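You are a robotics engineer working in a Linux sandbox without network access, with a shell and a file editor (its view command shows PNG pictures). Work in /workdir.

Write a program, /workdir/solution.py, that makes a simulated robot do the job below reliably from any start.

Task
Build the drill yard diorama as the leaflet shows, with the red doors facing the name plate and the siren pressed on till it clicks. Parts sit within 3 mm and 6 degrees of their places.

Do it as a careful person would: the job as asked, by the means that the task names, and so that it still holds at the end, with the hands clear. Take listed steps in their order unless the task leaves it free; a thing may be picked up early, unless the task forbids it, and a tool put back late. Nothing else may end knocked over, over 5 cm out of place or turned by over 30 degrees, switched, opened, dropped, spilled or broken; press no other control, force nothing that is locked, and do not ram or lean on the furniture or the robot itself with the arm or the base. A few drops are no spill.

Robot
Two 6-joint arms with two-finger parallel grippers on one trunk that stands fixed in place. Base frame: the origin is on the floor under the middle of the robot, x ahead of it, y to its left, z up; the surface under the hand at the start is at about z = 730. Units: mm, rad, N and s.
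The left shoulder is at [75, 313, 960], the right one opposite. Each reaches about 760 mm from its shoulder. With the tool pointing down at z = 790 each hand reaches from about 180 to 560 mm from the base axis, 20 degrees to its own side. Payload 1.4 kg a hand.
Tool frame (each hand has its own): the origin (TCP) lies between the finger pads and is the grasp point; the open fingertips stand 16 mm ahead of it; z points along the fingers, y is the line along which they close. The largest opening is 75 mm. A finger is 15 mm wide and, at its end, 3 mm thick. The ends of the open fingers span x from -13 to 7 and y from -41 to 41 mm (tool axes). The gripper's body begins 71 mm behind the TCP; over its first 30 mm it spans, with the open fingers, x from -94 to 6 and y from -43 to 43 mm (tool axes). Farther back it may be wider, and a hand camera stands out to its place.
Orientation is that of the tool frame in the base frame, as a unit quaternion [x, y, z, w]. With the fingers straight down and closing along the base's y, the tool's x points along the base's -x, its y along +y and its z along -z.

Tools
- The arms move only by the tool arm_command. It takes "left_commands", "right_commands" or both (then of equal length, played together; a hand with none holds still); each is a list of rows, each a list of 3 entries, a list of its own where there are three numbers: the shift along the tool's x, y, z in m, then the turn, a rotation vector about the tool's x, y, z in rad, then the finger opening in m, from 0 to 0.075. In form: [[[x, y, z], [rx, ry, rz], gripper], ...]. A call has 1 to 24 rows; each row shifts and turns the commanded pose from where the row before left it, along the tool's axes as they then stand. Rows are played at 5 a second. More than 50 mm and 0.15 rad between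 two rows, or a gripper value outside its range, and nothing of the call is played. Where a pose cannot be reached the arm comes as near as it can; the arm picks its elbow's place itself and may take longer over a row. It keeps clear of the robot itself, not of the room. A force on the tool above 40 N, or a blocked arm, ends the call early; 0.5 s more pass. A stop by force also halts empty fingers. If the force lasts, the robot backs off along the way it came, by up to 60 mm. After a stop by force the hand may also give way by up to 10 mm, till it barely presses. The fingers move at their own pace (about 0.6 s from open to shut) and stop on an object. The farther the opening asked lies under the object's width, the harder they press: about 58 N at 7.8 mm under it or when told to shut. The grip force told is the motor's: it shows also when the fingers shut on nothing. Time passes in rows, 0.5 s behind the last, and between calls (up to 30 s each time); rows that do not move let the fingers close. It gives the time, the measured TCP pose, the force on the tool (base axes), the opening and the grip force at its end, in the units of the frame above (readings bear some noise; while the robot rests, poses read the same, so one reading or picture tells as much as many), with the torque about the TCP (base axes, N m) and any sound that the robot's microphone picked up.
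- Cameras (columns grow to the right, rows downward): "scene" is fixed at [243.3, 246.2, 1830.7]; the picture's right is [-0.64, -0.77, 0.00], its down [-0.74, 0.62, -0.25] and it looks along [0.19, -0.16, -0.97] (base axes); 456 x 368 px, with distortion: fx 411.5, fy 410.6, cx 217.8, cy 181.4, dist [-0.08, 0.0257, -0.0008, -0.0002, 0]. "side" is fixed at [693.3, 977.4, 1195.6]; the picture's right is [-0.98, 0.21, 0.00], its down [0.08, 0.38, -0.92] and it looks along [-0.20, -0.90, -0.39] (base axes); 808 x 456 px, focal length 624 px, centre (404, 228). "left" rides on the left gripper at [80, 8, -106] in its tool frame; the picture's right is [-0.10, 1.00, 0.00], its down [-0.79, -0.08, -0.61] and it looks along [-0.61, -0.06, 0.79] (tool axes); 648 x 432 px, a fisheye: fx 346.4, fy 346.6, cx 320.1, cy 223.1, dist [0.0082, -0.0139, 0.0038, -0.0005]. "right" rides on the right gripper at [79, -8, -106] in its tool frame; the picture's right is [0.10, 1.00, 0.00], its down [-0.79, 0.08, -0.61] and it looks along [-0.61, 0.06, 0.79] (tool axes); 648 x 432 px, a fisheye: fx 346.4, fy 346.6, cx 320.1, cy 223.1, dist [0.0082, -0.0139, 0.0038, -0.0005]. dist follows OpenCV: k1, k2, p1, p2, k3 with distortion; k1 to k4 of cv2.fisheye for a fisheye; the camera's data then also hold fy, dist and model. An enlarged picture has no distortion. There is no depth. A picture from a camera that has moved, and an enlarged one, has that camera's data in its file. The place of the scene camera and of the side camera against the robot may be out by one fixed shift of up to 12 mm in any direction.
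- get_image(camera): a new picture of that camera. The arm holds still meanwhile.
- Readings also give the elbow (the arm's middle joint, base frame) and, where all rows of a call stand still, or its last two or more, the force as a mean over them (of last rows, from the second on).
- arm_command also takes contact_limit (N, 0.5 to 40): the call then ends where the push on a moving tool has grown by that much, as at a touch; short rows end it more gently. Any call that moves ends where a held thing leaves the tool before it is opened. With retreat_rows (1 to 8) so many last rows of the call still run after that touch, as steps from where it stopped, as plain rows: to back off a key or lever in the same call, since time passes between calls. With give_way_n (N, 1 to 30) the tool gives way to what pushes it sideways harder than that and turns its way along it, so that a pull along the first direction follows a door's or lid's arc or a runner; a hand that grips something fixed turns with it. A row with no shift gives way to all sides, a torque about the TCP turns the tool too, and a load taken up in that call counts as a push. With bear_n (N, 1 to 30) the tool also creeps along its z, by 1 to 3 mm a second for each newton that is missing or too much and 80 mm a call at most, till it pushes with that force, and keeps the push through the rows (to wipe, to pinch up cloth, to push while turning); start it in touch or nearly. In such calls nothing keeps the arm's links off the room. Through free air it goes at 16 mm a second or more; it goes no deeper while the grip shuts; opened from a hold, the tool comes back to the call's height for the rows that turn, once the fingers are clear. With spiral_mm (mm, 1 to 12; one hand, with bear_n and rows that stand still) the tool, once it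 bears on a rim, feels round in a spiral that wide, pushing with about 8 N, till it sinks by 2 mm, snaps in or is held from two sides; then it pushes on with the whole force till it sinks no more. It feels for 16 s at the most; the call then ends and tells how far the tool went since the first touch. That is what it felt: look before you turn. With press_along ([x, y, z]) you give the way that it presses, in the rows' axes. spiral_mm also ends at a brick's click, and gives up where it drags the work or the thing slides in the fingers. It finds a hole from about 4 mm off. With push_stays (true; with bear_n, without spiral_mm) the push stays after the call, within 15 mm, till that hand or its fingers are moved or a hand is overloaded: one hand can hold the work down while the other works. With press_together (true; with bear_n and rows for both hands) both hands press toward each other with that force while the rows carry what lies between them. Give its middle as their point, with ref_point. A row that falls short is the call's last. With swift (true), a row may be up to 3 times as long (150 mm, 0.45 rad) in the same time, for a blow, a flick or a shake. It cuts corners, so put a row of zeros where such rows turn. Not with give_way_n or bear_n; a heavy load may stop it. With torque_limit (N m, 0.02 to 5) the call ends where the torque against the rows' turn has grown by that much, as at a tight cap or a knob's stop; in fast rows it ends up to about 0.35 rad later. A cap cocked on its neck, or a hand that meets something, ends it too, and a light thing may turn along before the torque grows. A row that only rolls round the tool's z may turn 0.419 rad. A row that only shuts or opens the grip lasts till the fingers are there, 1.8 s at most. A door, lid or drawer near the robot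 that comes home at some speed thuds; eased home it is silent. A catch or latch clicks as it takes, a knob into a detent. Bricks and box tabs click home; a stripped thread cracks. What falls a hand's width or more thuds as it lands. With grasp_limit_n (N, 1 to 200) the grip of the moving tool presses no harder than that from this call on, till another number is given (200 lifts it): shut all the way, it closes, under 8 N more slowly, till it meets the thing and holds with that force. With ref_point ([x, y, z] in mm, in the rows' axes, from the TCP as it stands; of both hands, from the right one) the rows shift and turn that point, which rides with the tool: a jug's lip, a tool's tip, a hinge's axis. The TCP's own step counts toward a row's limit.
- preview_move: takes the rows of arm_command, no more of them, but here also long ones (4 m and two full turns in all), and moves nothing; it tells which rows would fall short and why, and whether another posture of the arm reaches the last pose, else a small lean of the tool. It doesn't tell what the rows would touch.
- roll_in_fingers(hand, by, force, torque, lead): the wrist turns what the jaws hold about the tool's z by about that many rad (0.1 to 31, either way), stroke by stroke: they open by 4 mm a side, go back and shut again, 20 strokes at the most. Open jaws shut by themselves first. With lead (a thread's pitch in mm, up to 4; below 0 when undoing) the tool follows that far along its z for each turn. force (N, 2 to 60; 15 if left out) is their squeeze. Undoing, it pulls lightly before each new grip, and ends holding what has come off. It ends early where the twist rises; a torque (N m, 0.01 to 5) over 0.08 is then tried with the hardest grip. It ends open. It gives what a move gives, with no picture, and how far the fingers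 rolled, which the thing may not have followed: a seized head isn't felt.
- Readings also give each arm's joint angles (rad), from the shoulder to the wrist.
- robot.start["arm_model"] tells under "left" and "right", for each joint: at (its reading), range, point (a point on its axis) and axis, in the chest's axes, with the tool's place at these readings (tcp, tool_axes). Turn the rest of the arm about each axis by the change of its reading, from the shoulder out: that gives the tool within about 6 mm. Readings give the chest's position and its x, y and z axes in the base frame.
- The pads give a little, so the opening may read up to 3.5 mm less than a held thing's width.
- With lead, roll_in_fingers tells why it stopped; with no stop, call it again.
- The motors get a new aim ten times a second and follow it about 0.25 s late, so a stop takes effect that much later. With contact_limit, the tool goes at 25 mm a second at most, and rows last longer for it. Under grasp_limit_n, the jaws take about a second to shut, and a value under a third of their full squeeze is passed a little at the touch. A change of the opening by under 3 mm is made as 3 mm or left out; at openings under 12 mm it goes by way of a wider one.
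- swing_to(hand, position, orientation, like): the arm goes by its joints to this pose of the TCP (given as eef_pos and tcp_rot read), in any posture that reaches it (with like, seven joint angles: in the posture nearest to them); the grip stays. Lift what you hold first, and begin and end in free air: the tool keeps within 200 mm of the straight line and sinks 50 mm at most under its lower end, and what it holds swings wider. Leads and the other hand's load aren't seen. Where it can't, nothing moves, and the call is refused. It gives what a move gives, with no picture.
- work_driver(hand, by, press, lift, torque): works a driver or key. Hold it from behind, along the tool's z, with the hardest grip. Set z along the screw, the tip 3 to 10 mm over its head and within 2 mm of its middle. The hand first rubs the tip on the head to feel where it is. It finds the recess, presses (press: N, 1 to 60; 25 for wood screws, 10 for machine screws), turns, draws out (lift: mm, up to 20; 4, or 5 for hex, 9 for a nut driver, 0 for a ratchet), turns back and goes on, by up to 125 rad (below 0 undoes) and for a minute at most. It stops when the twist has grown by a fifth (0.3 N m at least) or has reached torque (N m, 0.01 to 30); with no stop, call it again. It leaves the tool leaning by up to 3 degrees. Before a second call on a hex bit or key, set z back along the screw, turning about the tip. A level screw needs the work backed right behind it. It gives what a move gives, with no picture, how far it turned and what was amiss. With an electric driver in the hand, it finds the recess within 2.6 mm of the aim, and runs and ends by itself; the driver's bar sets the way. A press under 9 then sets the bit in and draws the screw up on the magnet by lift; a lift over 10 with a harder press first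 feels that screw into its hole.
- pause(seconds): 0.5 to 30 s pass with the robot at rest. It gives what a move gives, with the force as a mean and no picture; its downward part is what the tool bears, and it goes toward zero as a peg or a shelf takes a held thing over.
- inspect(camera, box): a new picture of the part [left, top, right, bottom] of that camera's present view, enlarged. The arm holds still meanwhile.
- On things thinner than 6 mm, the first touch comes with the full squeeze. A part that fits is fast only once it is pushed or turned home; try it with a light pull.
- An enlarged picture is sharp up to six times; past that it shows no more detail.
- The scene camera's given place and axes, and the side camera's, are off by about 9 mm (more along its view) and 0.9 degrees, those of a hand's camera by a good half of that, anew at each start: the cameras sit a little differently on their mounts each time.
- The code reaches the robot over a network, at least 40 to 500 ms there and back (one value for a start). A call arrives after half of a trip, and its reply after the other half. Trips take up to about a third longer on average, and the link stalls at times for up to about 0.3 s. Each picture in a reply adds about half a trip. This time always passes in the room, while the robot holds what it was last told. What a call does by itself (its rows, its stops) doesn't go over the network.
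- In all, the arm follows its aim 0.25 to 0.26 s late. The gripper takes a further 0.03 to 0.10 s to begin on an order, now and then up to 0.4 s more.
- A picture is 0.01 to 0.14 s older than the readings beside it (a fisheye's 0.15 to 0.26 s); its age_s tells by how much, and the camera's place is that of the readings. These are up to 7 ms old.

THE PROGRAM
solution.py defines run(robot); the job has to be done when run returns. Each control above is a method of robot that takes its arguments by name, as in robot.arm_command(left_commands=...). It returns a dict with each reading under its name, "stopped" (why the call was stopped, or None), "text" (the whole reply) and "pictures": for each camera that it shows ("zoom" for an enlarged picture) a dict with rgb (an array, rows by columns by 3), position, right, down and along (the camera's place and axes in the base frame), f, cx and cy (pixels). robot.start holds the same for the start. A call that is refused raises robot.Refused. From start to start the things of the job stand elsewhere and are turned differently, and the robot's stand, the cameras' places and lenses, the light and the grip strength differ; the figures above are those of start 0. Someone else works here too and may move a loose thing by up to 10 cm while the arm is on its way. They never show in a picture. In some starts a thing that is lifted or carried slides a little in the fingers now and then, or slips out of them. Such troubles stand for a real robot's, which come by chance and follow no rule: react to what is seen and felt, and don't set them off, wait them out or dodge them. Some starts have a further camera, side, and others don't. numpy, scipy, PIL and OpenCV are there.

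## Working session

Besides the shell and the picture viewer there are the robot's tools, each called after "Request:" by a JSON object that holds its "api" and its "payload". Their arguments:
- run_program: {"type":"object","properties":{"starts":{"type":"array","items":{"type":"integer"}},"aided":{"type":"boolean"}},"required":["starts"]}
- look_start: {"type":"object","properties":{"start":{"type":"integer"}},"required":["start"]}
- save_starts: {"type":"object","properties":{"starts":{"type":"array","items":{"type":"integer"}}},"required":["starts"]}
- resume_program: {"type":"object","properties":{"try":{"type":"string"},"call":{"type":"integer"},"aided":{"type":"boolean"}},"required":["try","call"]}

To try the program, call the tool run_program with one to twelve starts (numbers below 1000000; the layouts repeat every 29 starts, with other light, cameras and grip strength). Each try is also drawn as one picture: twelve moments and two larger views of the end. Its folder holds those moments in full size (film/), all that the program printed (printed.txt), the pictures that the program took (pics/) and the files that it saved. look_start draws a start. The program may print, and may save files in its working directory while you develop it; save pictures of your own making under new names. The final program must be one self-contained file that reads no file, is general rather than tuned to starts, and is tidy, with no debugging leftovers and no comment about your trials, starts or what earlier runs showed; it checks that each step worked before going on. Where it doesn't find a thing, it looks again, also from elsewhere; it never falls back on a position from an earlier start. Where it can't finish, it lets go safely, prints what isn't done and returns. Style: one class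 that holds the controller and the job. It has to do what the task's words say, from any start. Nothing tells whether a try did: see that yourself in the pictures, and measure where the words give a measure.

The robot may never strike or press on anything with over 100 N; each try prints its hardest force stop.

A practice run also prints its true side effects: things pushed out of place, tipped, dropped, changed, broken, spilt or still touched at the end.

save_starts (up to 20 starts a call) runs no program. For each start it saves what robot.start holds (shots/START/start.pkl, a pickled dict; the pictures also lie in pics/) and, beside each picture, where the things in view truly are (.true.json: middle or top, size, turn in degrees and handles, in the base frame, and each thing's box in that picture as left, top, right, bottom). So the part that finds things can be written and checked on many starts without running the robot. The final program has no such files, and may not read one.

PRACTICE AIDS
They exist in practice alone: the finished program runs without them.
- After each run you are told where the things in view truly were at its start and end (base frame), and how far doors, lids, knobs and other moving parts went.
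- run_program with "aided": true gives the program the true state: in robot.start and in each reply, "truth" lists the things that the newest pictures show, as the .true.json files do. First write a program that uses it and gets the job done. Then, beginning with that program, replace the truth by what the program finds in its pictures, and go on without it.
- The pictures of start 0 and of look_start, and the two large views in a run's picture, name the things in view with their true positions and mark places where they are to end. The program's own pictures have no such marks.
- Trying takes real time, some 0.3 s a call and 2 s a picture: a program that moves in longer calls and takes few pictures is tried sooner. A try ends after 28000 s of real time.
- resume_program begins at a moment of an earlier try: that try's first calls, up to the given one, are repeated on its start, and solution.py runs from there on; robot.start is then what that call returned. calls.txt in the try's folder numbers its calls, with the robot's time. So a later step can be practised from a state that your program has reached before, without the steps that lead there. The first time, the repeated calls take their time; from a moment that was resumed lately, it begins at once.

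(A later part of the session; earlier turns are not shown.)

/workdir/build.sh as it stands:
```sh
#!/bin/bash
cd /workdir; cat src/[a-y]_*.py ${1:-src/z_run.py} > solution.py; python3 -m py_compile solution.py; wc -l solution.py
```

```bash
cd /workdir; cat src/g_look.py
```

```text
    # ------------------------------------------------------------ looking

    def picture(self, camera, points=None):
        """A new picture, enlarged on the points if there are any."""
        if points is None:
            picture = self.robot.get_image(camera=camera.name)["pictures"][camera.name]
        else:
            camera.lens.T = self.where(camera)
            pixels, size = project(camera.lens, points), np.array(camera.lens.rgb.shape[1::-1])
            half = np.minimum(max(np.ptp(pixels, axis=0).max() / 2, size[0] / 12), size / 2)
            middle = np.clip((pixels.min(0) + pixels.max(0)) / 2, half, size - half)
            picture = self.enlarged(camera, middle, half)
        view = view_of(picture)
        view.T, view.cast = self.where(camera), camera.lens.cast
        return view

    def enlarged(self, camera, middle, half):
        frame = [int(round(edge)) for edge in (*(middle - half), *(middle + half))]
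        return self.robot.inspect(camera=camera.name, box=frame)["pictures"]["zoom"]

    def around(self, thing, margin):
        low, high = thing.sort.form.low - margin, thing.sort.form.high + margin
        return at(self.where(thing), list(itertools.product(*zip(low, high))))

    def take_in(self, view, camera, node, form, others, least):
        """Fit a node's form in a picture and, if at least so much of it matches, believe the fit."""
        view.T, T = self.where(camera), self.where(node)
        pivot = T[:3, 3]
        slopes = self.slopes(node, pivot) - self.slopes(camera, pivot)
        result = fit(view, [(form, T)], others, pivot, slopes @ self.doubt @ slopes.T + spread(0.02, 0.005))
        good, node.absent = result.match >= least and result.edges >= 12, result.match < 0.13 and result.edges > 40
        if good and node.sort and node.sort.width:
            shown, colours = agreement(view, node.sort, result.motion @ T, others)
            good = shown > 0.08 and colours > 0.4
        if good:
            self.correct(slopes, result.twist, result.information)
            view.T = self.where(camera)
        return good

    def observe(self, view, camera, thing):
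        others = self.scenery(camera, thing)
        good = self.take_in(view, camera, thing, thing.sort.form, others, 0.25 if thing.sort.width else 0.2)
        if good and thing.sort.width and thing.parent is self.board:
            self.stand(thing)
        if good and thing.sort.key == BRICK:
            self.read_faces(view, thing, others)
        return good

    def look(self, camera, *subjects, points=None):
        """Take a picture and fit what it shows. Returns the picture and, for each subject, whether it is there."""
        view = self.picture(camera, points)
        return view, self.study(view, camera, *subjects)

    def take_bearings(self, view, arm):
        """Match the scene as a whole, which cannot be mistaken, in case the hand is far from where it is thought to be."""
        whole = [self.base, self.board] + [part for part in self.parts if part.known and part is not arm.load]
        forms, pivot = [(thing.sort.form, self.where(thing)) for thing in whole], self.where(self.base)[:3, 3]
        others = self.scenery(arm.camera, self.table, *whole) + [(TABLE.form, shift(0, 0, -80) @ self.where(self.table))]
        slopes, wider = self.slopes(self.base, pivot) - self.slopes(arm.camera, pivot), self.doubt.copy()
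        wider[arm.slot, arm.slot] += np.diag(np.r_[JOINT_OFFSETS / 2, np.zeros(6)] ** 2)
        near, far = (fit(view, forms, others, pivot, slopes @ doubt @ slopes.T + spread(0.5, 0.1))
                     for doubt in (self.doubt, wider))
        if far.support > 1.3 * near.support and far.match > 0.3:
            self.doubt, near = wider, far
        if near.match > 0.3 and norm(near.twist[:3]) > 4:
            self.correct(slopes, near.twist, np.zeros((6, 6)))
            view.T = self.where(arm.camera)

    def study(self, view, camera, *subjects):
        if view.model == "fisheye" and self.base.known:
            self.take_bearings(view, camera.parent)
        forms = self.scenery(camera)
        balance(view, forms, next(k for k, (form, _) in enumerate(forms) if form is BOARD.form))
        camera.lens.cast = view.cast
        seen = {}
        resting = [part for part in self.parts if part.known and not part.parent.side]
        for thing in (self.base, self.board, *subjects, *resting):
            if thing.known and id(thing) not in seen and self.in_view(view, thing):
                seen[id(thing)] = bool(self.observe(view, camera, thing))
        for part in resting[::-1]:
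            if camera.parent and any(seen.values()) and seen.get(id(part)) is False and self.gone(view, camera, part):
                if self.built(part):
                    self.suspect = True
                else:
                    self.lose(part)
                    self.search(view, camera, part.T[:3, 3], 140)
        return [seen.get(id(subject), False) for subject in subjects]

    def gone(self, view, camera, part):
        """Whether a part's place is in plain view and shows something else."""
        T = self.where(part)
        if self.covered(part) or norm(T[:3, 3] - view.T[:3, 3]) > 10 * part.sort.width + 100:
            return False
        shown, colours = agreement(view, part.sort, T, self.scenery(camera, part))
        return shown > 0.7 and (part.absent or colours < 0.25)

    def in_view(self, view, thing):
        return inside(view, project(view, self.around(thing, 0))).any() or not thing.sort.width

    def read_faces(self, view, part, others):
        """Weigh each wall in view as bare, with a window or with doors, by how red it is."""
        T, eye = self.where(part), view.T[:3, 3]
        half = part.sort.form.high[:2].round()
        across = (-5.5, 5.5) if part.plain is STOREY else (-28, -14, 14, 28)
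        for face in (0, 1, 2, 3) if part.plain is STOREY else (0, 2):
            wall = T @ spin(Z, face * np.pi / 2) @ shift(0, -half[1 - face % 2], 0)
            spots = at(wall, [(x + dx, -0.2, z) for x in across for dx in (-2, 0, 2) for z in range(19, 34, 2)])
            rays, distance = unit(spots - eye), norm(spots - eye)
            facing = (rays @ wall[:3, 1]).mean()
            shown = (cast(others, eye, rays)[0] > distance) & inside(view, project(view, spots), 2)
            if facing > 0.17 and shown.mean() > 0.45:
                red = np.median(seen_tints(view, spots[None, shown], 0.5)[0, :, 1])
                weight = min(1, facing * 25 * view.f[0] / distance.mean() / 14) ** 2
                part.faces[face] += weight * ((np.clip(red, 0.1, 0.9) - np.array([0.51, 0.1, 0.9])) / 0.13).clip(-3, 3) ** 2
        self.identify(part)

    def identify(self, part):
        """Tell a storey's sort, or the side of the doors, if the walls seen so far leave no doubt."""
        bare, window, door = part.faces.T
        if part.plain is SHELL:
            options = [(door[k] + bare[2 - k], HOUSE, k) for k in (0, 2)]
        elif part.plain is STOREY:
            options = [(bare.sum() - bare[k] + door[k], GROUND, k) for k in range(4)] + [(window.sum(), WINDOW, 0)]
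        else:
            return
        (least, sort, face), second = sorted(options, key=lambda option: option[0])[:2]
        if second[0] - least > 6:
            part.sort, part.T = sort, part.T @ spin(Z, face * np.pi / 2)
            part.faces = np.roll(part.faces, -face, 0)

    def vantages(self, arm, target, distances):
        """Free postures that have a point in the hand camera's view, and what each costs."""
        poses = [shift(target) @ spin(Z, yaw * DEG) @ spin(Y, -lean * DEG) @ DOWN @ shift(aside, 0, -distance)
                 for yaw in range(-165, 180, 15) for lean in (-15, 0, 15, 30) for aside in (0, 70) for distance in distances]
        postures = joints_for(arm.side, np.array(poses))
        costs = strain(postures - self.offsets(arm))
        postures, costs = postures[costs < 1], costs[costs < 1]
        free = self.gaps(arm, postures, hand_balls(75, 75), self.obstacles()) > 38
        return postures[free], costs[free] + 0.1 * np.abs(postures[free] - self.posture(arm)).max(1)

    def walk_round(self, part):
        """Look at the walls of a part that have not been seen yet."""
        T = self.where(part)
        middle, options = at(T, part.sort.middle), []
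        normals = np.array([(T @ spin(Z, face * np.pi / 2))[:3, 1] for face in range(4)])
        unseen = np.exp(-np.ptp(part.faces, axis=1) / 4) * ((1, 1, 1, 1) if part.sort is STOREY else (1, 0, 1, 0))
        for arm in self.arms:
            postures, costs = self.vantages(arm, middle, (110, 170))
            eyes = at(tool_at(arm.side, postures), arm.camera.T[:3, 3])
            facing = unit(middle - 28 * normals - eyes[:, None])[..., None, :] @ normals[..., None]
            clear = np.array([cast(self.scenery(self.scene, part), middle, unit(eye - middle)[None])[2][0] < 0 for eye in eyes])
            gains = np.clip((facing[..., 0, 0] - 0.17) / 0.25, 0, 1) @ unseen * clear
            options += [(gain - 0.3 * cost + 0.05 * np.random.random(), arm, posture)
                        for gain, cost, posture in zip(gains, costs, postures)]
        if not options:
            raise RuntimeError(f"no hand gets near the {part.sort.name}")
        _, arm, posture = max(options, key=lambda option: option[0])
        self.travel(arm, posture, 75)
        self.check(arm, part)

    def check(self, arm, part):
        """Look closely at a loose part, and write it off if it is not there."""
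        self.loosen(part, 3, 4)
        believed = self.where(part)
        there = self.look(arm.camera, part)[1][0]
        if part.known and (part.sort is BUTT or part.sort is SIREN):
            there |= self.reconsider(arm.camera, part)
        if not there:
            if close(believed, self.where(part), 8, 8):
                self.lose(part)
            raise RuntimeError(f"the {part.sort.name} is not where it was")

    def reconsider(self, camera, part):
        """A small round part looks much the same however it lies, so try all its ways in an enlarged picture."""
        view, sort, T = self.picture(camera, self.around(part, 18)), part.sort, self.where(part)
        ways = [way for rest in sort.rests
                for _, way in guesses(view, sort, rest, self.level_at(at(T, sort.middle)), 8, self.ground())]
        ways += [way @ about(sort.middle, np.r_[0, 0, 0, np.pi * X]) for way in (T, *ways) if abs(way[2, 2]) < 0.5]
        others = self.scenery(camera, part)
        best = max((self.rate(view, sort, way, others) for way in ways), key=lambda guess: guess.merit)
        if best.merit > 1.05 * self.rate(view, sort, T, others).merit and best.T[:3, 2] @ T[:3, 2] < 0.9:
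            self.move_node(part, best.T, spread(2, 3), self.board)
        return self.observe(view, camera, part)

    def stand(self, part):
        """Take in that a loose part which is about in one of its rests, and all over one level, lies flat on it."""
        T, sort = self.where(part), part.sort
        middle, levels = at(T, sort.middle), [self.level_at(corner)[2] for corner in self.around(part, 3)]
        ups = np.array([rest @ sort.turns for rest in sort.rests])[..., 2, :3].reshape(-1, 3) @ T[:3, :3].T
        miss = np.r_[0, 0, 0, np.cross(ups[ups[:, 2].argmax()], self.where(self.board)[:3, 2])]
        miss[2] = np.mean(levels) - at(about(middle, miss) @ T, sort.corners)[:, 2].min()
        socketed = sort is POST and T[2, 2] > 0.9
        if np.ptp(levels) < 1.5 and abs(miss[2]) < 12 and ups[:, 2].max() > 0.98 and not socketed:
            slopes = self.slopes(part, middle) - self.slopes(self.board, middle)
            information = np.linalg.inv(spread((100, 100, 0.6), (1, 1, 100)))
            pull = np.linalg.inv(slopes @ self.doubt @ slopes.T)
            self.correct(slopes, np.linalg.solve(information + pull, information @ miss), information)

    def lose(self, part):
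        falls = np.array([shift(0, 0, -drop) for drop in range(0, 400, 2)]) @ self.where(part)
        part.T = falls[(gap_to(self.obstacles(part), at(falls, part.sort.skin)) > 0).argmin()]
        part.known, part.parent, part.hints, part.sought = False, None, [part.T], 0
        part.sort, part.faces = part.plain, np.zeros((4, 3))
        for arm in self.arms:
            if arm.load is part:
                arm.load = None
        for step in self.steps:
            if step.part is part or step.below and not step.below.part:
                step.part = None

    def ground(self):
        return [(thing.sort.form, self.where(thing)) for thing in (self.table, self.board, self.base)]

    def level_at(self, point):
        """The point on the table, the board or the base that lies over or under a point."""
        top = np.r_[point[:2], TABLE_Z + 100]
        return top - Z * min(cast(self.ground(), top, -Z[None])[0][0], 100)

    def rate(self, view, sort, T, others, pivot=None, prior=spread((3, 3, 4), (6, 6, 7)), shade=0.25):
        """Fit a guess. Returns the pose, how well it explains the picture, and its merit against rival guesses."""
        form, starts, pivot = sort.form, [T], T[:3, 3] if pivot is None else pivot
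        if sort is SIREN and view.f[0] > 4 * norm(pivot - view.T[:3, 3]):
            form, starts = SLOTTED_SIREN, T @ spin(Z, np.array([-10, 0, 10]) * DEG)
            prior = prior + spread(0, (0, 0, 5), T[:3, :3])
        result, T = max(((fit(view, [(form, T)], others, pivot, prior, 200), T) for T in starts),
                        key=lambda pair: pair[0].support)
        shown, colours = agreement(view, sort, result.motion @ T, others, shade)
        score = result.match * colours**2 * min(1, shown / 0.6)
        return Bag(sort=sort, T=result.motion @ T, score=score, merit=np.sqrt(score * result.support) * colours)

    def search(self, view, camera, centre, half):
        """Find missing parts in a picture, within so far of a centre."""
        ground = self.ground()
        for ways, least in ((slice(0, 1), 0.33), (slice(None), 0.24)):
            missing, others = [part for part in self.parts if not part.known], self.scenery(camera)
            known = [(form, T) for form, T in others if not any(form is flat for flat, _ in ground)]
            found = []
            for sort in {id(part.sort): part.sort for part in missing}.values():
                poses = [T for part in missing if part.sort is sort for T in part.hints]
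                level = np.r_[centre[:2], TABLE_Z + BOARD_HEIGHT + sort.middle[2]]
                for spot in patches(view, sort, level, half, known, 4 + 4 * (sort.key in (BRICK, STONE))):
                    for rest in sort.rests if sort.round else sort.rests[ways]:
                        drawn = guesses(view, sort, rest, self.level_at(spot), max(0.7 * sort.radius, 12), ground)
                        poses += [T for score, T in drawn if score > 0.3]
                found += [self.rate(view, sort, T, others) for T in poses]
            for guess in sorted(found, key=lambda guess: -guess.score):
                part = next((part for part in missing if part.sort is guess.sort and not part.known), None)
                core = at(guess.T, guess.sort.skin * 0.7 + guess.sort.middle * 0.3)[None]
                if part and guess.score > least and gap_to(self.obstacles(self.board, self.table, self.base), core)[0] > 0:
                    self.move_node(part, guess.T, spread(3, 4), self.board)
                    self.observe(view, camera, part)

    def find_base(self, camera):
        """Find the base; the board under it lies where the base stood at first."""
        view, first = self.picture(camera), not self.board.known
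        board = shift(460, 0, TABLE_Z) @ spin(Z, -np.pi / 2) if first else self.where(self.board)
        prior = spread(10, (3, 3, 6)) if camera.parent else spread((8, 8, 3), (0.5, 0.5, 6))
        fits = [(fit(view, [(BASE.form, T)], self.scenery(camera), T[:3, 3], prior), T) for _, T in
                guesses(view, BASE, BASE.rests[0], at(board, Z * BOARD_HEIGHT), (200, 300), [(BOARD.form, board)], 5)]
        result, T = max(fits, key=lambda pair: pair[0].match)
        T = result.motion @ T
        T = shift(*T[:2, 3], board[2, 3]) @ spin(Z, np.arctan2(T[1, 0], T[0, 0]))
        if first:
            self.move_node(self.board, T, spread((25, 25, 5), (0.1, 0.1, 2)))
        mm, degrees = (1.5, 0.4) if first else (8, 2)
        self.move_node(self.base, T @ shift(0, 0, BOARD_HEIGHT), spread((mm, mm, 0.1), (0.03, 0.03, degrees)), self.board)
        self.table.known = True
        self.base.known = self.look(camera, self.base, points=None if camera.parent else self.around(self.base, 70))[1][0]
        self.board.known = self.table.known = self.base.known or not first

    def find_leaflet(self, view, camera):
        """The leaflet is in the arms' way, and its pictures must not be taken for parts."""
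        starts = [self.where(self.board) @ shift(x, 0, 0) @ LEAFLET_SITE for x in range(-120, 121, 60)]
        others, prior = self.scenery(camera, self.leaflet), spread((12, 35, 2), (0.1, 1, 6))
        result, T = max(((fit(view, [(LEAFLET.form, T)], others, T[:3, 3], prior), T) for T in starts),
                        key=lambda pair: pair[0].match * min(pair[0].edges, 100))
        if result.match > 0.35:
            self.move_node(self.leaflet, result.motion @ T, spread(5, 1), self.board)

    def overview(self):
        """Search the whole workplace as the scene camera sees it, joined from enlarged pictures."""
        for arm in self.arms:
            self.park(arm)
        whole = self.picture(self.scene)
        size = np.array(whole.rgb.shape[1::-1])
        area = at(self.where(self.board), level_grid(Z * 30, WORKPLACE, 30).reshape(-1, 3))
        pixels = project(whole, area)
        pixels = pixels[inside(whole, pixels)]
        half = size / 2 / np.clip(0.9 * norm(area - whole.T[:3, 3]).mean() / whole.f[0], 1, 6)
        counts = np.ceil(np.ptp(pixels, axis=0) / (1.9 * half)).astype(int)
        middles = [(pixels.min(0) + pixels.max(0)) / 2 + (np.array(index) - (counts - 1) / 2) * 1.9 * half
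                   for index in np.ndindex(*counts)]
        view = mosaic(whole, [view_of(self.enlarged(self.scene, np.clip(middle, half, size - half), half))
                              for middle in middles if (abs(pixels - middle) < half * 0.85).all(1).any()])
        self.study(view, self.scene)
        if not self.leaflet.known:
            self.find_leaflet(view, self.scene)
        self.search(view, self.scene, self.where(self.board)[:3, 3], abs(self.where(self.board)[:2, :2]) @ WORKPLACE)

    def calibrate(self, arm):
        """Find the hand's camera by the fingers, and the joints' offsets by the base from three sides."""
        target, taken = at(self.where(self.base), (-70 * arm.side, 0, BASE_HEIGHT)), []
        for _ in range(3):
            postures, costs = self.vantages(arm, target, (130, 190))
            if not len(postures):
                return
            spans = [norm((postures - other) * (3, 2, 2, 2, 2, 1)) for other in taken]
            taken.append(postures[((np.min(spans, 0) if taken else abs(postures[:, 5])) - 2 * costs).argmax()])
            self.travel(arm, taken[-1], 75)
            view = self.picture(arm.camera)
            self.take_in(view, arm.camera, arm, fingers(round(arm.width)), self.scenery(self.scene), 0.25)
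            self.study(view, arm.camera)
            self.search(view, arm.camera, target, 260)

    def seek_base(self):
        """Look for the base from above and, if the arms hide it there, with their own cameras."""
        for arm in self.arms:
            self.park(arm)
        self.find_base(self.scene)
        for arm in self.arms:
            if not self.base.known:
                self.travel(arm, joints_for(arm.side, shift(320, 50 + 90 * arm.side, 1000) @ DOWN))
                self.find_base(arm.camera)
                self.park(arm)
        if not self.base.known:
            raise RuntimeError("the base is not to be seen")

    def survey(self):
        for post, site in zip(self.parts[-2:], HOLDER_SITES):
            post.hints = [self.where(self.board) @ shift(*site, BOARD_HEIGHT)]
        self.overview()
        for arm in self.arms:
            self.calibrate(arm)
        self.surveyed = True

    def seek(self, part):
        """Look for a missing part where it was last, then from above, then all over the workplace."""
        part.sought += 1
        spots = [T[:3, 3] for T in part.hints] + [None]
        spots += list(at(self.where(self.board), [(x, y, 20) for x in (330, -330, 120, -120) for y in (-110, 110)]))
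        for spot in spots:
            if part.known:
                return
            if spot is None:
                self.overview()
                continue
            options = []
            for arm in self.arms:
                postures, costs = self.vantages(arm, spot, (170, 230))
                steep = (tool_at(arm.side, postures) @ arm.camera.T)[:, 2, 2]
                options += [(cost, arm, posture) for cost, posture in zip(costs + 2 * steep, postures)]
            if options:
                _, arm, posture = min(options, key=lambda option: option[0])
                self.travel(arm, posture, 75)
                self.search(self.look(arm.camera)[0], arm.camera, spot, 220)
```

```bash
cd /workdir; cat src/i_hands.py src/j_job.py src/z_run.py
```

```text
    # ------------------------------------------------------------ handling

    def backed(self, part, tool):
        """The tool's pose, in a part's frame, drawn back till the fingertips are clear of the part."""
        return tool @ shift(0, 0, -min(34 - at(inv(tool), part.sort.corners)[:, 2].min(), 65))

    def pick(self, part, step):
        sort = part.sort
        shunned = list(self.tried)
        for _ in range(3):
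            plan, planned = self.plan_pick(part, step, shunned), self.where(part)
            if not plan:
                return self.shove(part, step)
            arm, take, hold = plan
            self.tried = shunned + [planned @ take]
            self.travel(arm, joints_for(arm.side, planned @ self.backed(part, take)), opening_for(sort))
            self.check(arm, part)
            if part.sort is not sort:
                raise RuntimeError(f"that is no {sort.name}")
            if close(planned, self.where(part), 8, 8) and np.isfinite(
                    self.costs_at(arm, part, self.where(part)[None], take[None], 0.5)[0, 0, 0]):
                break
        else:
            raise RuntimeError(f"the {sort.name} is hard to get at")
        self.line(arm, self.where(part) @ self.backed(part, take), shift(0, 0, 1) @ self.where(part) @ take)
        self.loosen(part, 1, 1.5)
        if not self.look(arm.camera, part)[1][0]:
            raise RuntimeError(f"the {sort.name} is not between the fingers")
        for left in (3, 2, 1, 0):
            turns, miss = self.nudge(arm, self.where(arm) @ shift(PINCH), self.where(part) @ take @ shift(PINCH),
                                     (1.2, 1 + take[2, 3] / 30, 2, 2))
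            if miss > 12 or miss > 5 and not left:
                raise RuntimeError(f"the fingers do not get round the {sort.name}")
            if miss < 1.6 or not (left and turns.any()):
                break
            self.follow(arm, self.posture(arm) + turns, pace=8)
        self.grip(arm, 0, grasp_limit_n=CARRYING_GRIP)
        if not -4.5 < arm.width - sort.width < 7:
            raise RuntimeError(f"the fingers have not met the {sort.name}")
        pinned = sort is SIREN and sits(sort, self.where(part), self.seat(step))
        arm.load, arm.step, arm.hold = part, step, pinched(inv(self.where(arm)) @ self.where(part) @ take) @ inv(hold)
        self.move_node(part, self.where(arm) @ arm.hold, spread(0.01, 0.001), arm)
        if pinned:  # lifting it could take the deck along
            self.press(arm)
            return self.release(arm, self.bearer(step))
        part.clicked, part.presses, self.tried = False, 0, []
        self.line(arm, shift(0, 0, 24) @ self.where(arm))
        self.see_load(arm, None, spread(1, 2) if np.allclose(take, hold) else spread(5, 7))
        arm.hold = part.T

    def shove(self, part, step):
        """Push a part that no hand can take, with the tip of the shut fingers."""
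        part.shoved += 1
        if part.shoved > 5:
            raise RuntimeError(f"no hand can take the {part.sort.name} to its place")
        arm, tools, push = self.plan_shove(part, step)
        planned = self.where(part)
        self.travel(arm, joints_for(arm.side, tools[0]), 0)
        self.check(arm, part)
        if close(planned, self.where(part), 8, 8):
            moved = shift((self.where(part) - planned)[:3, 3])
            above, start, end = moved @ tools
            self.line(arm, above, start)
            self.line(arm, end, pace=6)
            self.move_node(part, moved @ push.place, spread((6, 6, 2), (3, 3, 9)), self.board)
            back = shift(-10 * push.way) @ end
            self.line(arm, back, shift(0, 0, 30) @ back)
            self.grip(arm, 75 * (self.gaps(arm, self.posture(arm)[None], hand_balls(0, 75), self.obstacles())[0] > 8))
            self.check(arm, part)

    def fit_load(self, view, arm, hold, doubt):
        """Fit the load from one way of lying in the fingers, out of which it may have slid down or swung."""
        sort, tool = arm.load.sort, self.where(arm)
        T, pivot, aside = tool @ hold, at(tool, PINCH), unit(np.cross(tool[:3, 1], Z))
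        axes, ray = np.c_[aside, tool[:3, 1], np.cross(aside, tool[:3, 1])], unit(at(T, sort.middle) - view.T[:3, 3])
        swing = np.clip(6.7 * (1 - (ray @ T[:3, 2]) ** 2), 0.4, 2) if sort.round else 5
        prior = doubt + spread((0.6, 0.35, 3), (1, swing, 1), axes)
        pull = np.linalg.inv(prior[:3, :3])
        prior[:3, :3] += sort.round * 36 * np.outer(ray, ray)
        found = self.rate(view, sort, T, self.scenery(arm.camera, arm.load), pivot, prior, shade=1.1)
        if sort.round:  # its size in the picture tells its distance only roughly
            farther, roughly = ray @ pull @ (at(found.T @ inv(T), pivot) - pivot) / (ray @ pull @ ray), 2.8 if sort is SIREN else 1
            found.T = shift(-ray * np.clip(farther, -roughly, roughly)) @ found.T
        found.T = inv(tool) @ alike(sort, found.T, T)
        return found

    def see_load(self, arm, bearer=None, doubt=0):
        """Find how the load lies in the fingers now, and where its bearer is."""
        part, beside = arm.load, [self.base, bearer or self.base]
        view, there = self.look(arm.camera, *beside)
        if part.sort.round:
            view = self.look(arm.camera, *beside, points=self.around(part, 16))[0]
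        found = self.fit_load(view, arm, arm.hold, doubt)
        if found.score < 0.7 * part.score or not close(found.T, arm.hold, 3, 8):
            down = -Z @ self.where(arm)[:3, :3] * (1, 0, 1)
            slips = [shift(down * drop) @ about(PINCH, np.r_[0, 0, 0, Y * swing * DEG]) @ arm.hold for drop, swing in SLIPS]
            best = max((self.fit_load(view, arm, way, 0) for way in (found.T, *slips)), key=lambda guess: guess.merit)
            found = best if best.merit > 1.4 * found.merit else found
            if found.score < 0.04:
                raise RuntimeError(f"the {part.sort.name} is not to be seen in the fingers")
            arm.hold = pinched(found.T @ inv(arm.hold)) @ arm.hold
        part.T, part.score = found.T, found.score
        if bearer and bearer is not self.board and not (bearer.known and any(there)):
            self.base.known = there[0]
            raise RuntimeError(f"the place for the {part.sort.name} is not to be seen")

    def put(self, arm):
        """Set the load into its seat or, if it is not held rightly for that, down on the board."""
        part, below, shunned = arm.load, arm.step.below, list(self.tried)
        for _ in range(3):
            target, planned = len(shunned) < 3 and (not below or below.part) and self.plan_put(arm, shunned), part.T
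            if not target:
                return self.set_down(arm)
            self.tried = shunned + [self.over(target, 0) @ inv(part.T)]
            self.travel(arm, joints_for(arm.side, self.over(target, target.depth + 16) @ inv(part.T)))
            self.see_load(arm, target.bearer)
            if close(planned, part.T, 4, 6):
                break
        farther = itertools.cycle((0, 2, -4, 2))  # the load's distance from the camera is least certain, so vary that
        for _ in range(5):
            self.aim(arm, target)
            home, met = self.lower(arm, target)
            if home:
                return self.release(arm, target.bearer)
            if met:
                arm.hold = shift(next(farther) * GAZE) @ arm.hold
        raise RuntimeError(f"the {part.sort.name} does not go into its place")

    def over(self, target, height):
        return shift(0, 0, height) @ self.where(target.bearer) @ target.site

    def aim(self, arm, target):
        """Bring the load to hover where the lifting joint alone will lower it into the mouth of its seat."""
        part = arm.load

        def hover():
            mouth = self.over(target, target.depth)
            way = self.sinking(arm, mouth[:3, 3])[1]
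            return shift(-HOVER * way) @ alike(part.sort, mouth, self.where(part)), way

        self.line(arm, hover()[0] @ inv(part.T))
        for left in range(6, -1, -1):
            self.see_load(arm, target.bearer)
            goal, way = hover()
            turns, miss = self.nudge(arm, self.where(part), goal, (target.play / 3, 2, 1.4, 1.1), way)
            if miss < 2.2 - 0.08 * left or not (left and turns.any()):
                return
            self.follow(arm, self.posture(arm) + turns, pace=8)

    def lower(self, arm, target):
        """Let the load down and push it home. Returns whether it is home, and whether it seemed to meet the mouth."""
        part = arm.load
        drop = self.where(part)[2, 3] - self.over(target, target.depth)[2, 3] + 4
        self.follow(arm, self.posture(arm) + drop * self.sinking(arm, self.where(part)[:3, 3])[0], pace=4, free=False)
        for left, most in ((2, 2), (1, 3.2), (0, 2 + target.depth / 3 if target.depth else 12)):
            self.see_load(arm, target.bearer)
            T, seat = self.where(part), self.over(target, 0)
            if part.sort.round and target.depth:  # its distance from the camera is not known exactly
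                ray = unit(T[:3, 3] - self.where(arm.camera)[:3, 3])
                level = ray[:2] @ ray[:2] + 1e-6
                T = shift(ray * np.clip(ray[:2] @ (seat - T)[:2, 3] / level, -4 * level, 4 * level)) @ T
            aside, above, askew = misfit(part.sort, T, seat)
            if part.sort is SIREN and target.depth:
                if aside < target.play + 0.8 and -2 < above < target.depth - 2.8:
                    return self.press(arm), True
            elif aside < target.play + 0.6 and above < most and askew < (5 if target.depth else 12):
                part.T = inv(self.where(arm)) @ T
                return True, True
            if aside > target.play + 0.3 or not left:
                return False, left < 2
            goal = alike(part.sort, self.over(target, -2.5), self.where(part))
            turns, _ = self.nudge(arm, self.where(part), goal, (0.8, 0.8, 1.2, 1.5))
            self.follow(arm, self.posture(arm) + turns, pace=4, free=False)

    def press(self, arm):
        """Push the load straight down, harder and harder, till it clicks. Returns whether it has stayed on its pin."""
        part = arm.load
        part.presses += 1
        self.grip(arm, 0, grasp_limit_n=PRESSING_GRIP)
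        rest, start = arm.joints + arm.sag, self.where(part)[:3, 3]
        yielding = -jacobian(arm.side, self.posture(arm), start)[2] / STIFFNESS
        for force in range(5, 48, 3):
            if not self.attempt(self.send, arm, [rest + force * yielding] * 2) or part.clicked or arm.force[2] > 36:
                break
            moved = self.where(part)[:3, 3] - start
            if norm(moved[:2]) > 3 + force / 8 or moved[2] < -6 - force / 6:
                self.send(arm, [rest] * 2)
                return False
        return True

    def release(self, arm, bearer):
        part = arm.load
        self.ease(arm)
        T, tool = self.where(part), inv(part.T)
        self.grip(arm, opening_for(part.sort))
        self.move_node(part, T, spread(1.5, 2), bearer)
        arm.load, self.tried = None, []
        part.stops.append(T)
        self.line(arm, self.where(part) @ self.backed(part, tool))
        self.check(arm, part)

    def withdraw(self, arm):
        """After a setback: write off a load that has gone, and get the hand into free air."""
        if arm.load and arm.width < 3:
            self.lose(arm.load)
        if not arm.load and arm.opening < 30:
            self.grip(arm, min(75, max(arm.width + 20, 35)))
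        if np.abs(arm.joints - PARKED[arm.name]).max() > 0.1 and self.where(arm)[2, 3] < TABLE_Z + 280:
            back = joints_for(arm.side, shift(0, 0, 4) @ self.where(arm) @ shift(0, 0, -40))
            if not arm.load and np.isfinite(strain(back - self.offsets(arm))):
                self.follow(arm, back, 14)
            else:
                self.rise(arm, 25)

    def set_down(self, arm):
        """Give a load up: lay it on a free spot of the board, in one of its rests or else leaning as it is held."""
        part, held = arm.load, pose(self.where(arm.load)[:3, :3])
        for rests in (part.sort.rests[part.sort is POST:], [shift(0, 0, -at(held, part.sort.corners)[:, 2].min()) @ held]):
            places = np.array(self.rests_for(part, rests))
            tools = places[:, None] @ part.sort.turns @ inv(part.T)
            costs = self.costs_at(arm, part, places, inv(part.T)[None], 0)[..., 0] - 2 * places[:, None, 2, 2]
            if np.isfinite(costs.min()):
                self.tried.append(tools.reshape(-1, 4, 4)[(costs + self.shunning(tools, self.tried)).argmin()])
                self.travel(arm, joints_for(arm.side, shift(0, 0, 24) @ self.tried[-1]))
                self.line(arm, self.tried[-1])
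                return self.release(arm, self.board)
        raise RuntimeError(f"there is no place for the {part.sort.name}")

    # ------------------------------------------------------------ the steps

    def candidates(self, step):
        """The parts not yet built in that may be the one for a step, likeliest first."""
        plain = {id(HOUSE): SHELL, id(GROUND): STOREY, id(WINDOW): STOREY}.get(id(step.sort), step.sort)
        parts = [part for part in self.parts if (part.sort is step.sort or part.sort is plain) and not self.built(part)]
        seat = self.seat(step)[:3, 3]
        return sorted(parts, key=lambda part: (
            not part.known, part.sort is not step.sort,
            -part.faces[:, 1].sum() * (step.sort is GROUND), norm(self.where(part)[:3, 3] - seat)))

    def seated(self, part, step):
        """Tick a step off if the part sits in its place."""
        if sits(part.sort, self.where(part), self.seat(step)) and (part.sort is not SIREN or part.clicked or part.presses > 2):
            self.move_node(part, alike(part.sort, self.seat(step), self.where(part)),
                           spread((0.4, 0.4, 0.2), (0.2, 0.2, 0.8)), self.bearer(step))
            step.part = part
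        return step.part is part

    def advance(self, step):
        """Do the next thing that a step needs."""
        parts = self.candidates(step)
        if not parts:
            for part in self.parts:
                if part.plain is STOREY and not self.built(part):
                    part.sort, part.faces = STOREY, np.zeros((4, 3))
            raise RuntimeError(f"none of the storeys looks like a {step.sort.name}")
        part = parts[0]
        if not part.known:
            if part.sought > 1:
                raise RuntimeError(f"the {part.sort.name} is nowhere to be seen")
            self.seek(part)
        elif part.sort is not step.sort:
            self.walk_round(part)
        elif not self.seated(part, step):
            self.pick(part, step)

    def review(self):
        """Look the diorama over from the front, and strike out any step whose part has left its seat."""
        arm = self.arms[0]
        postures, costs = self.vantages(arm, at(self.where(self.base), (0, -40, 70)), (170, 230))
        facing = (tool_at(arm.side, postures) @ arm.camera.T)[:, :3, 2] @ self.where(self.base)[:3, 1]
        self.travel(arm, postures[(costs - 2 * facing).argmin()])
        self.look(arm.camera)
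        for step in self.steps[::-1]:
            part = step.part
            if part and not self.covered(part) and all(other.known for other in self.parts):
                self.loosen(part, 2, 3)
                view, there = self.look(arm.camera, part, points=self.around(part, 25))
                step.part = None
                if not there[0] and self.gone(view, arm.camera, part):
                    self.lose(part)
                else:
                    self.seated(part, step)
        self.suspect, self.reviewed = False, all(step.part for step in self.steps)

    def proceed(self):
        arm = next((arm for arm in self.arms if arm.load), None)
        lost = next((part for part in self.parts if not part.known and not part.sought), None)
        step = next((step for step in self.steps if not step.part), None)
        if not self.base.known:
            self.seek_base()
        elif not self.surveyed:
            self.survey()
        elif arm:
            self.put(arm)
        elif lost:
            self.seek(lost)
        elif step and not self.suspect:
            self.advance(step)
        else:
            self.review()

    def attempt(self, action, *arguments):
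        """Do something; if it goes wrong, say so and return False."""
        try:
            action(*arguments)
        except Exception as trouble:
            print(f"Setback: {trouble}")
            return False
        return True

    def build(self):
        setbacks = []
        for _ in range(120):
            done = sum(bool(step.part) for step in self.steps)
            if self.reviewed or len(setbacks) > 24 or setbacks.count(done) > 9:
                break
            if not self.attempt(self.proceed):
                setbacks.append(done)
                for arm in self.arms:
                    self.attempt(self.withdraw, arm)
        for arm in self.arms:
            if arm.load:
                self.attempt(self.set_down, arm)
            self.attempt(self.park, arm)
        undone = [step.sort.name for step in self.steps if not step.part]
        print(f"Not in place: {', '.join(undone)}." if undone else "The diorama is built.")


def run(robot):
    Builder(robot).build()
```

```bash
cd /workdir; ./build.sh; tail -5 solution.py; grep -n "open(\|import " solution.py; cp solution.py /tmp/solution_023.py
```

```text
1985 solution.py
        print(f"Not in place: {', '.join(undone)}." if undone else "The diorama is built.")


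def run(robot):
    Builder(robot).build()
1:import functools
2:import itertools
3:from types import SimpleNamespace as Bag
5:import cv2
6:import numpy as np
7:from scipy.linalg import block_diag
8:from scipy.spatial import ConvexHull
9:from scipy.spatial.transform import Rotation
```

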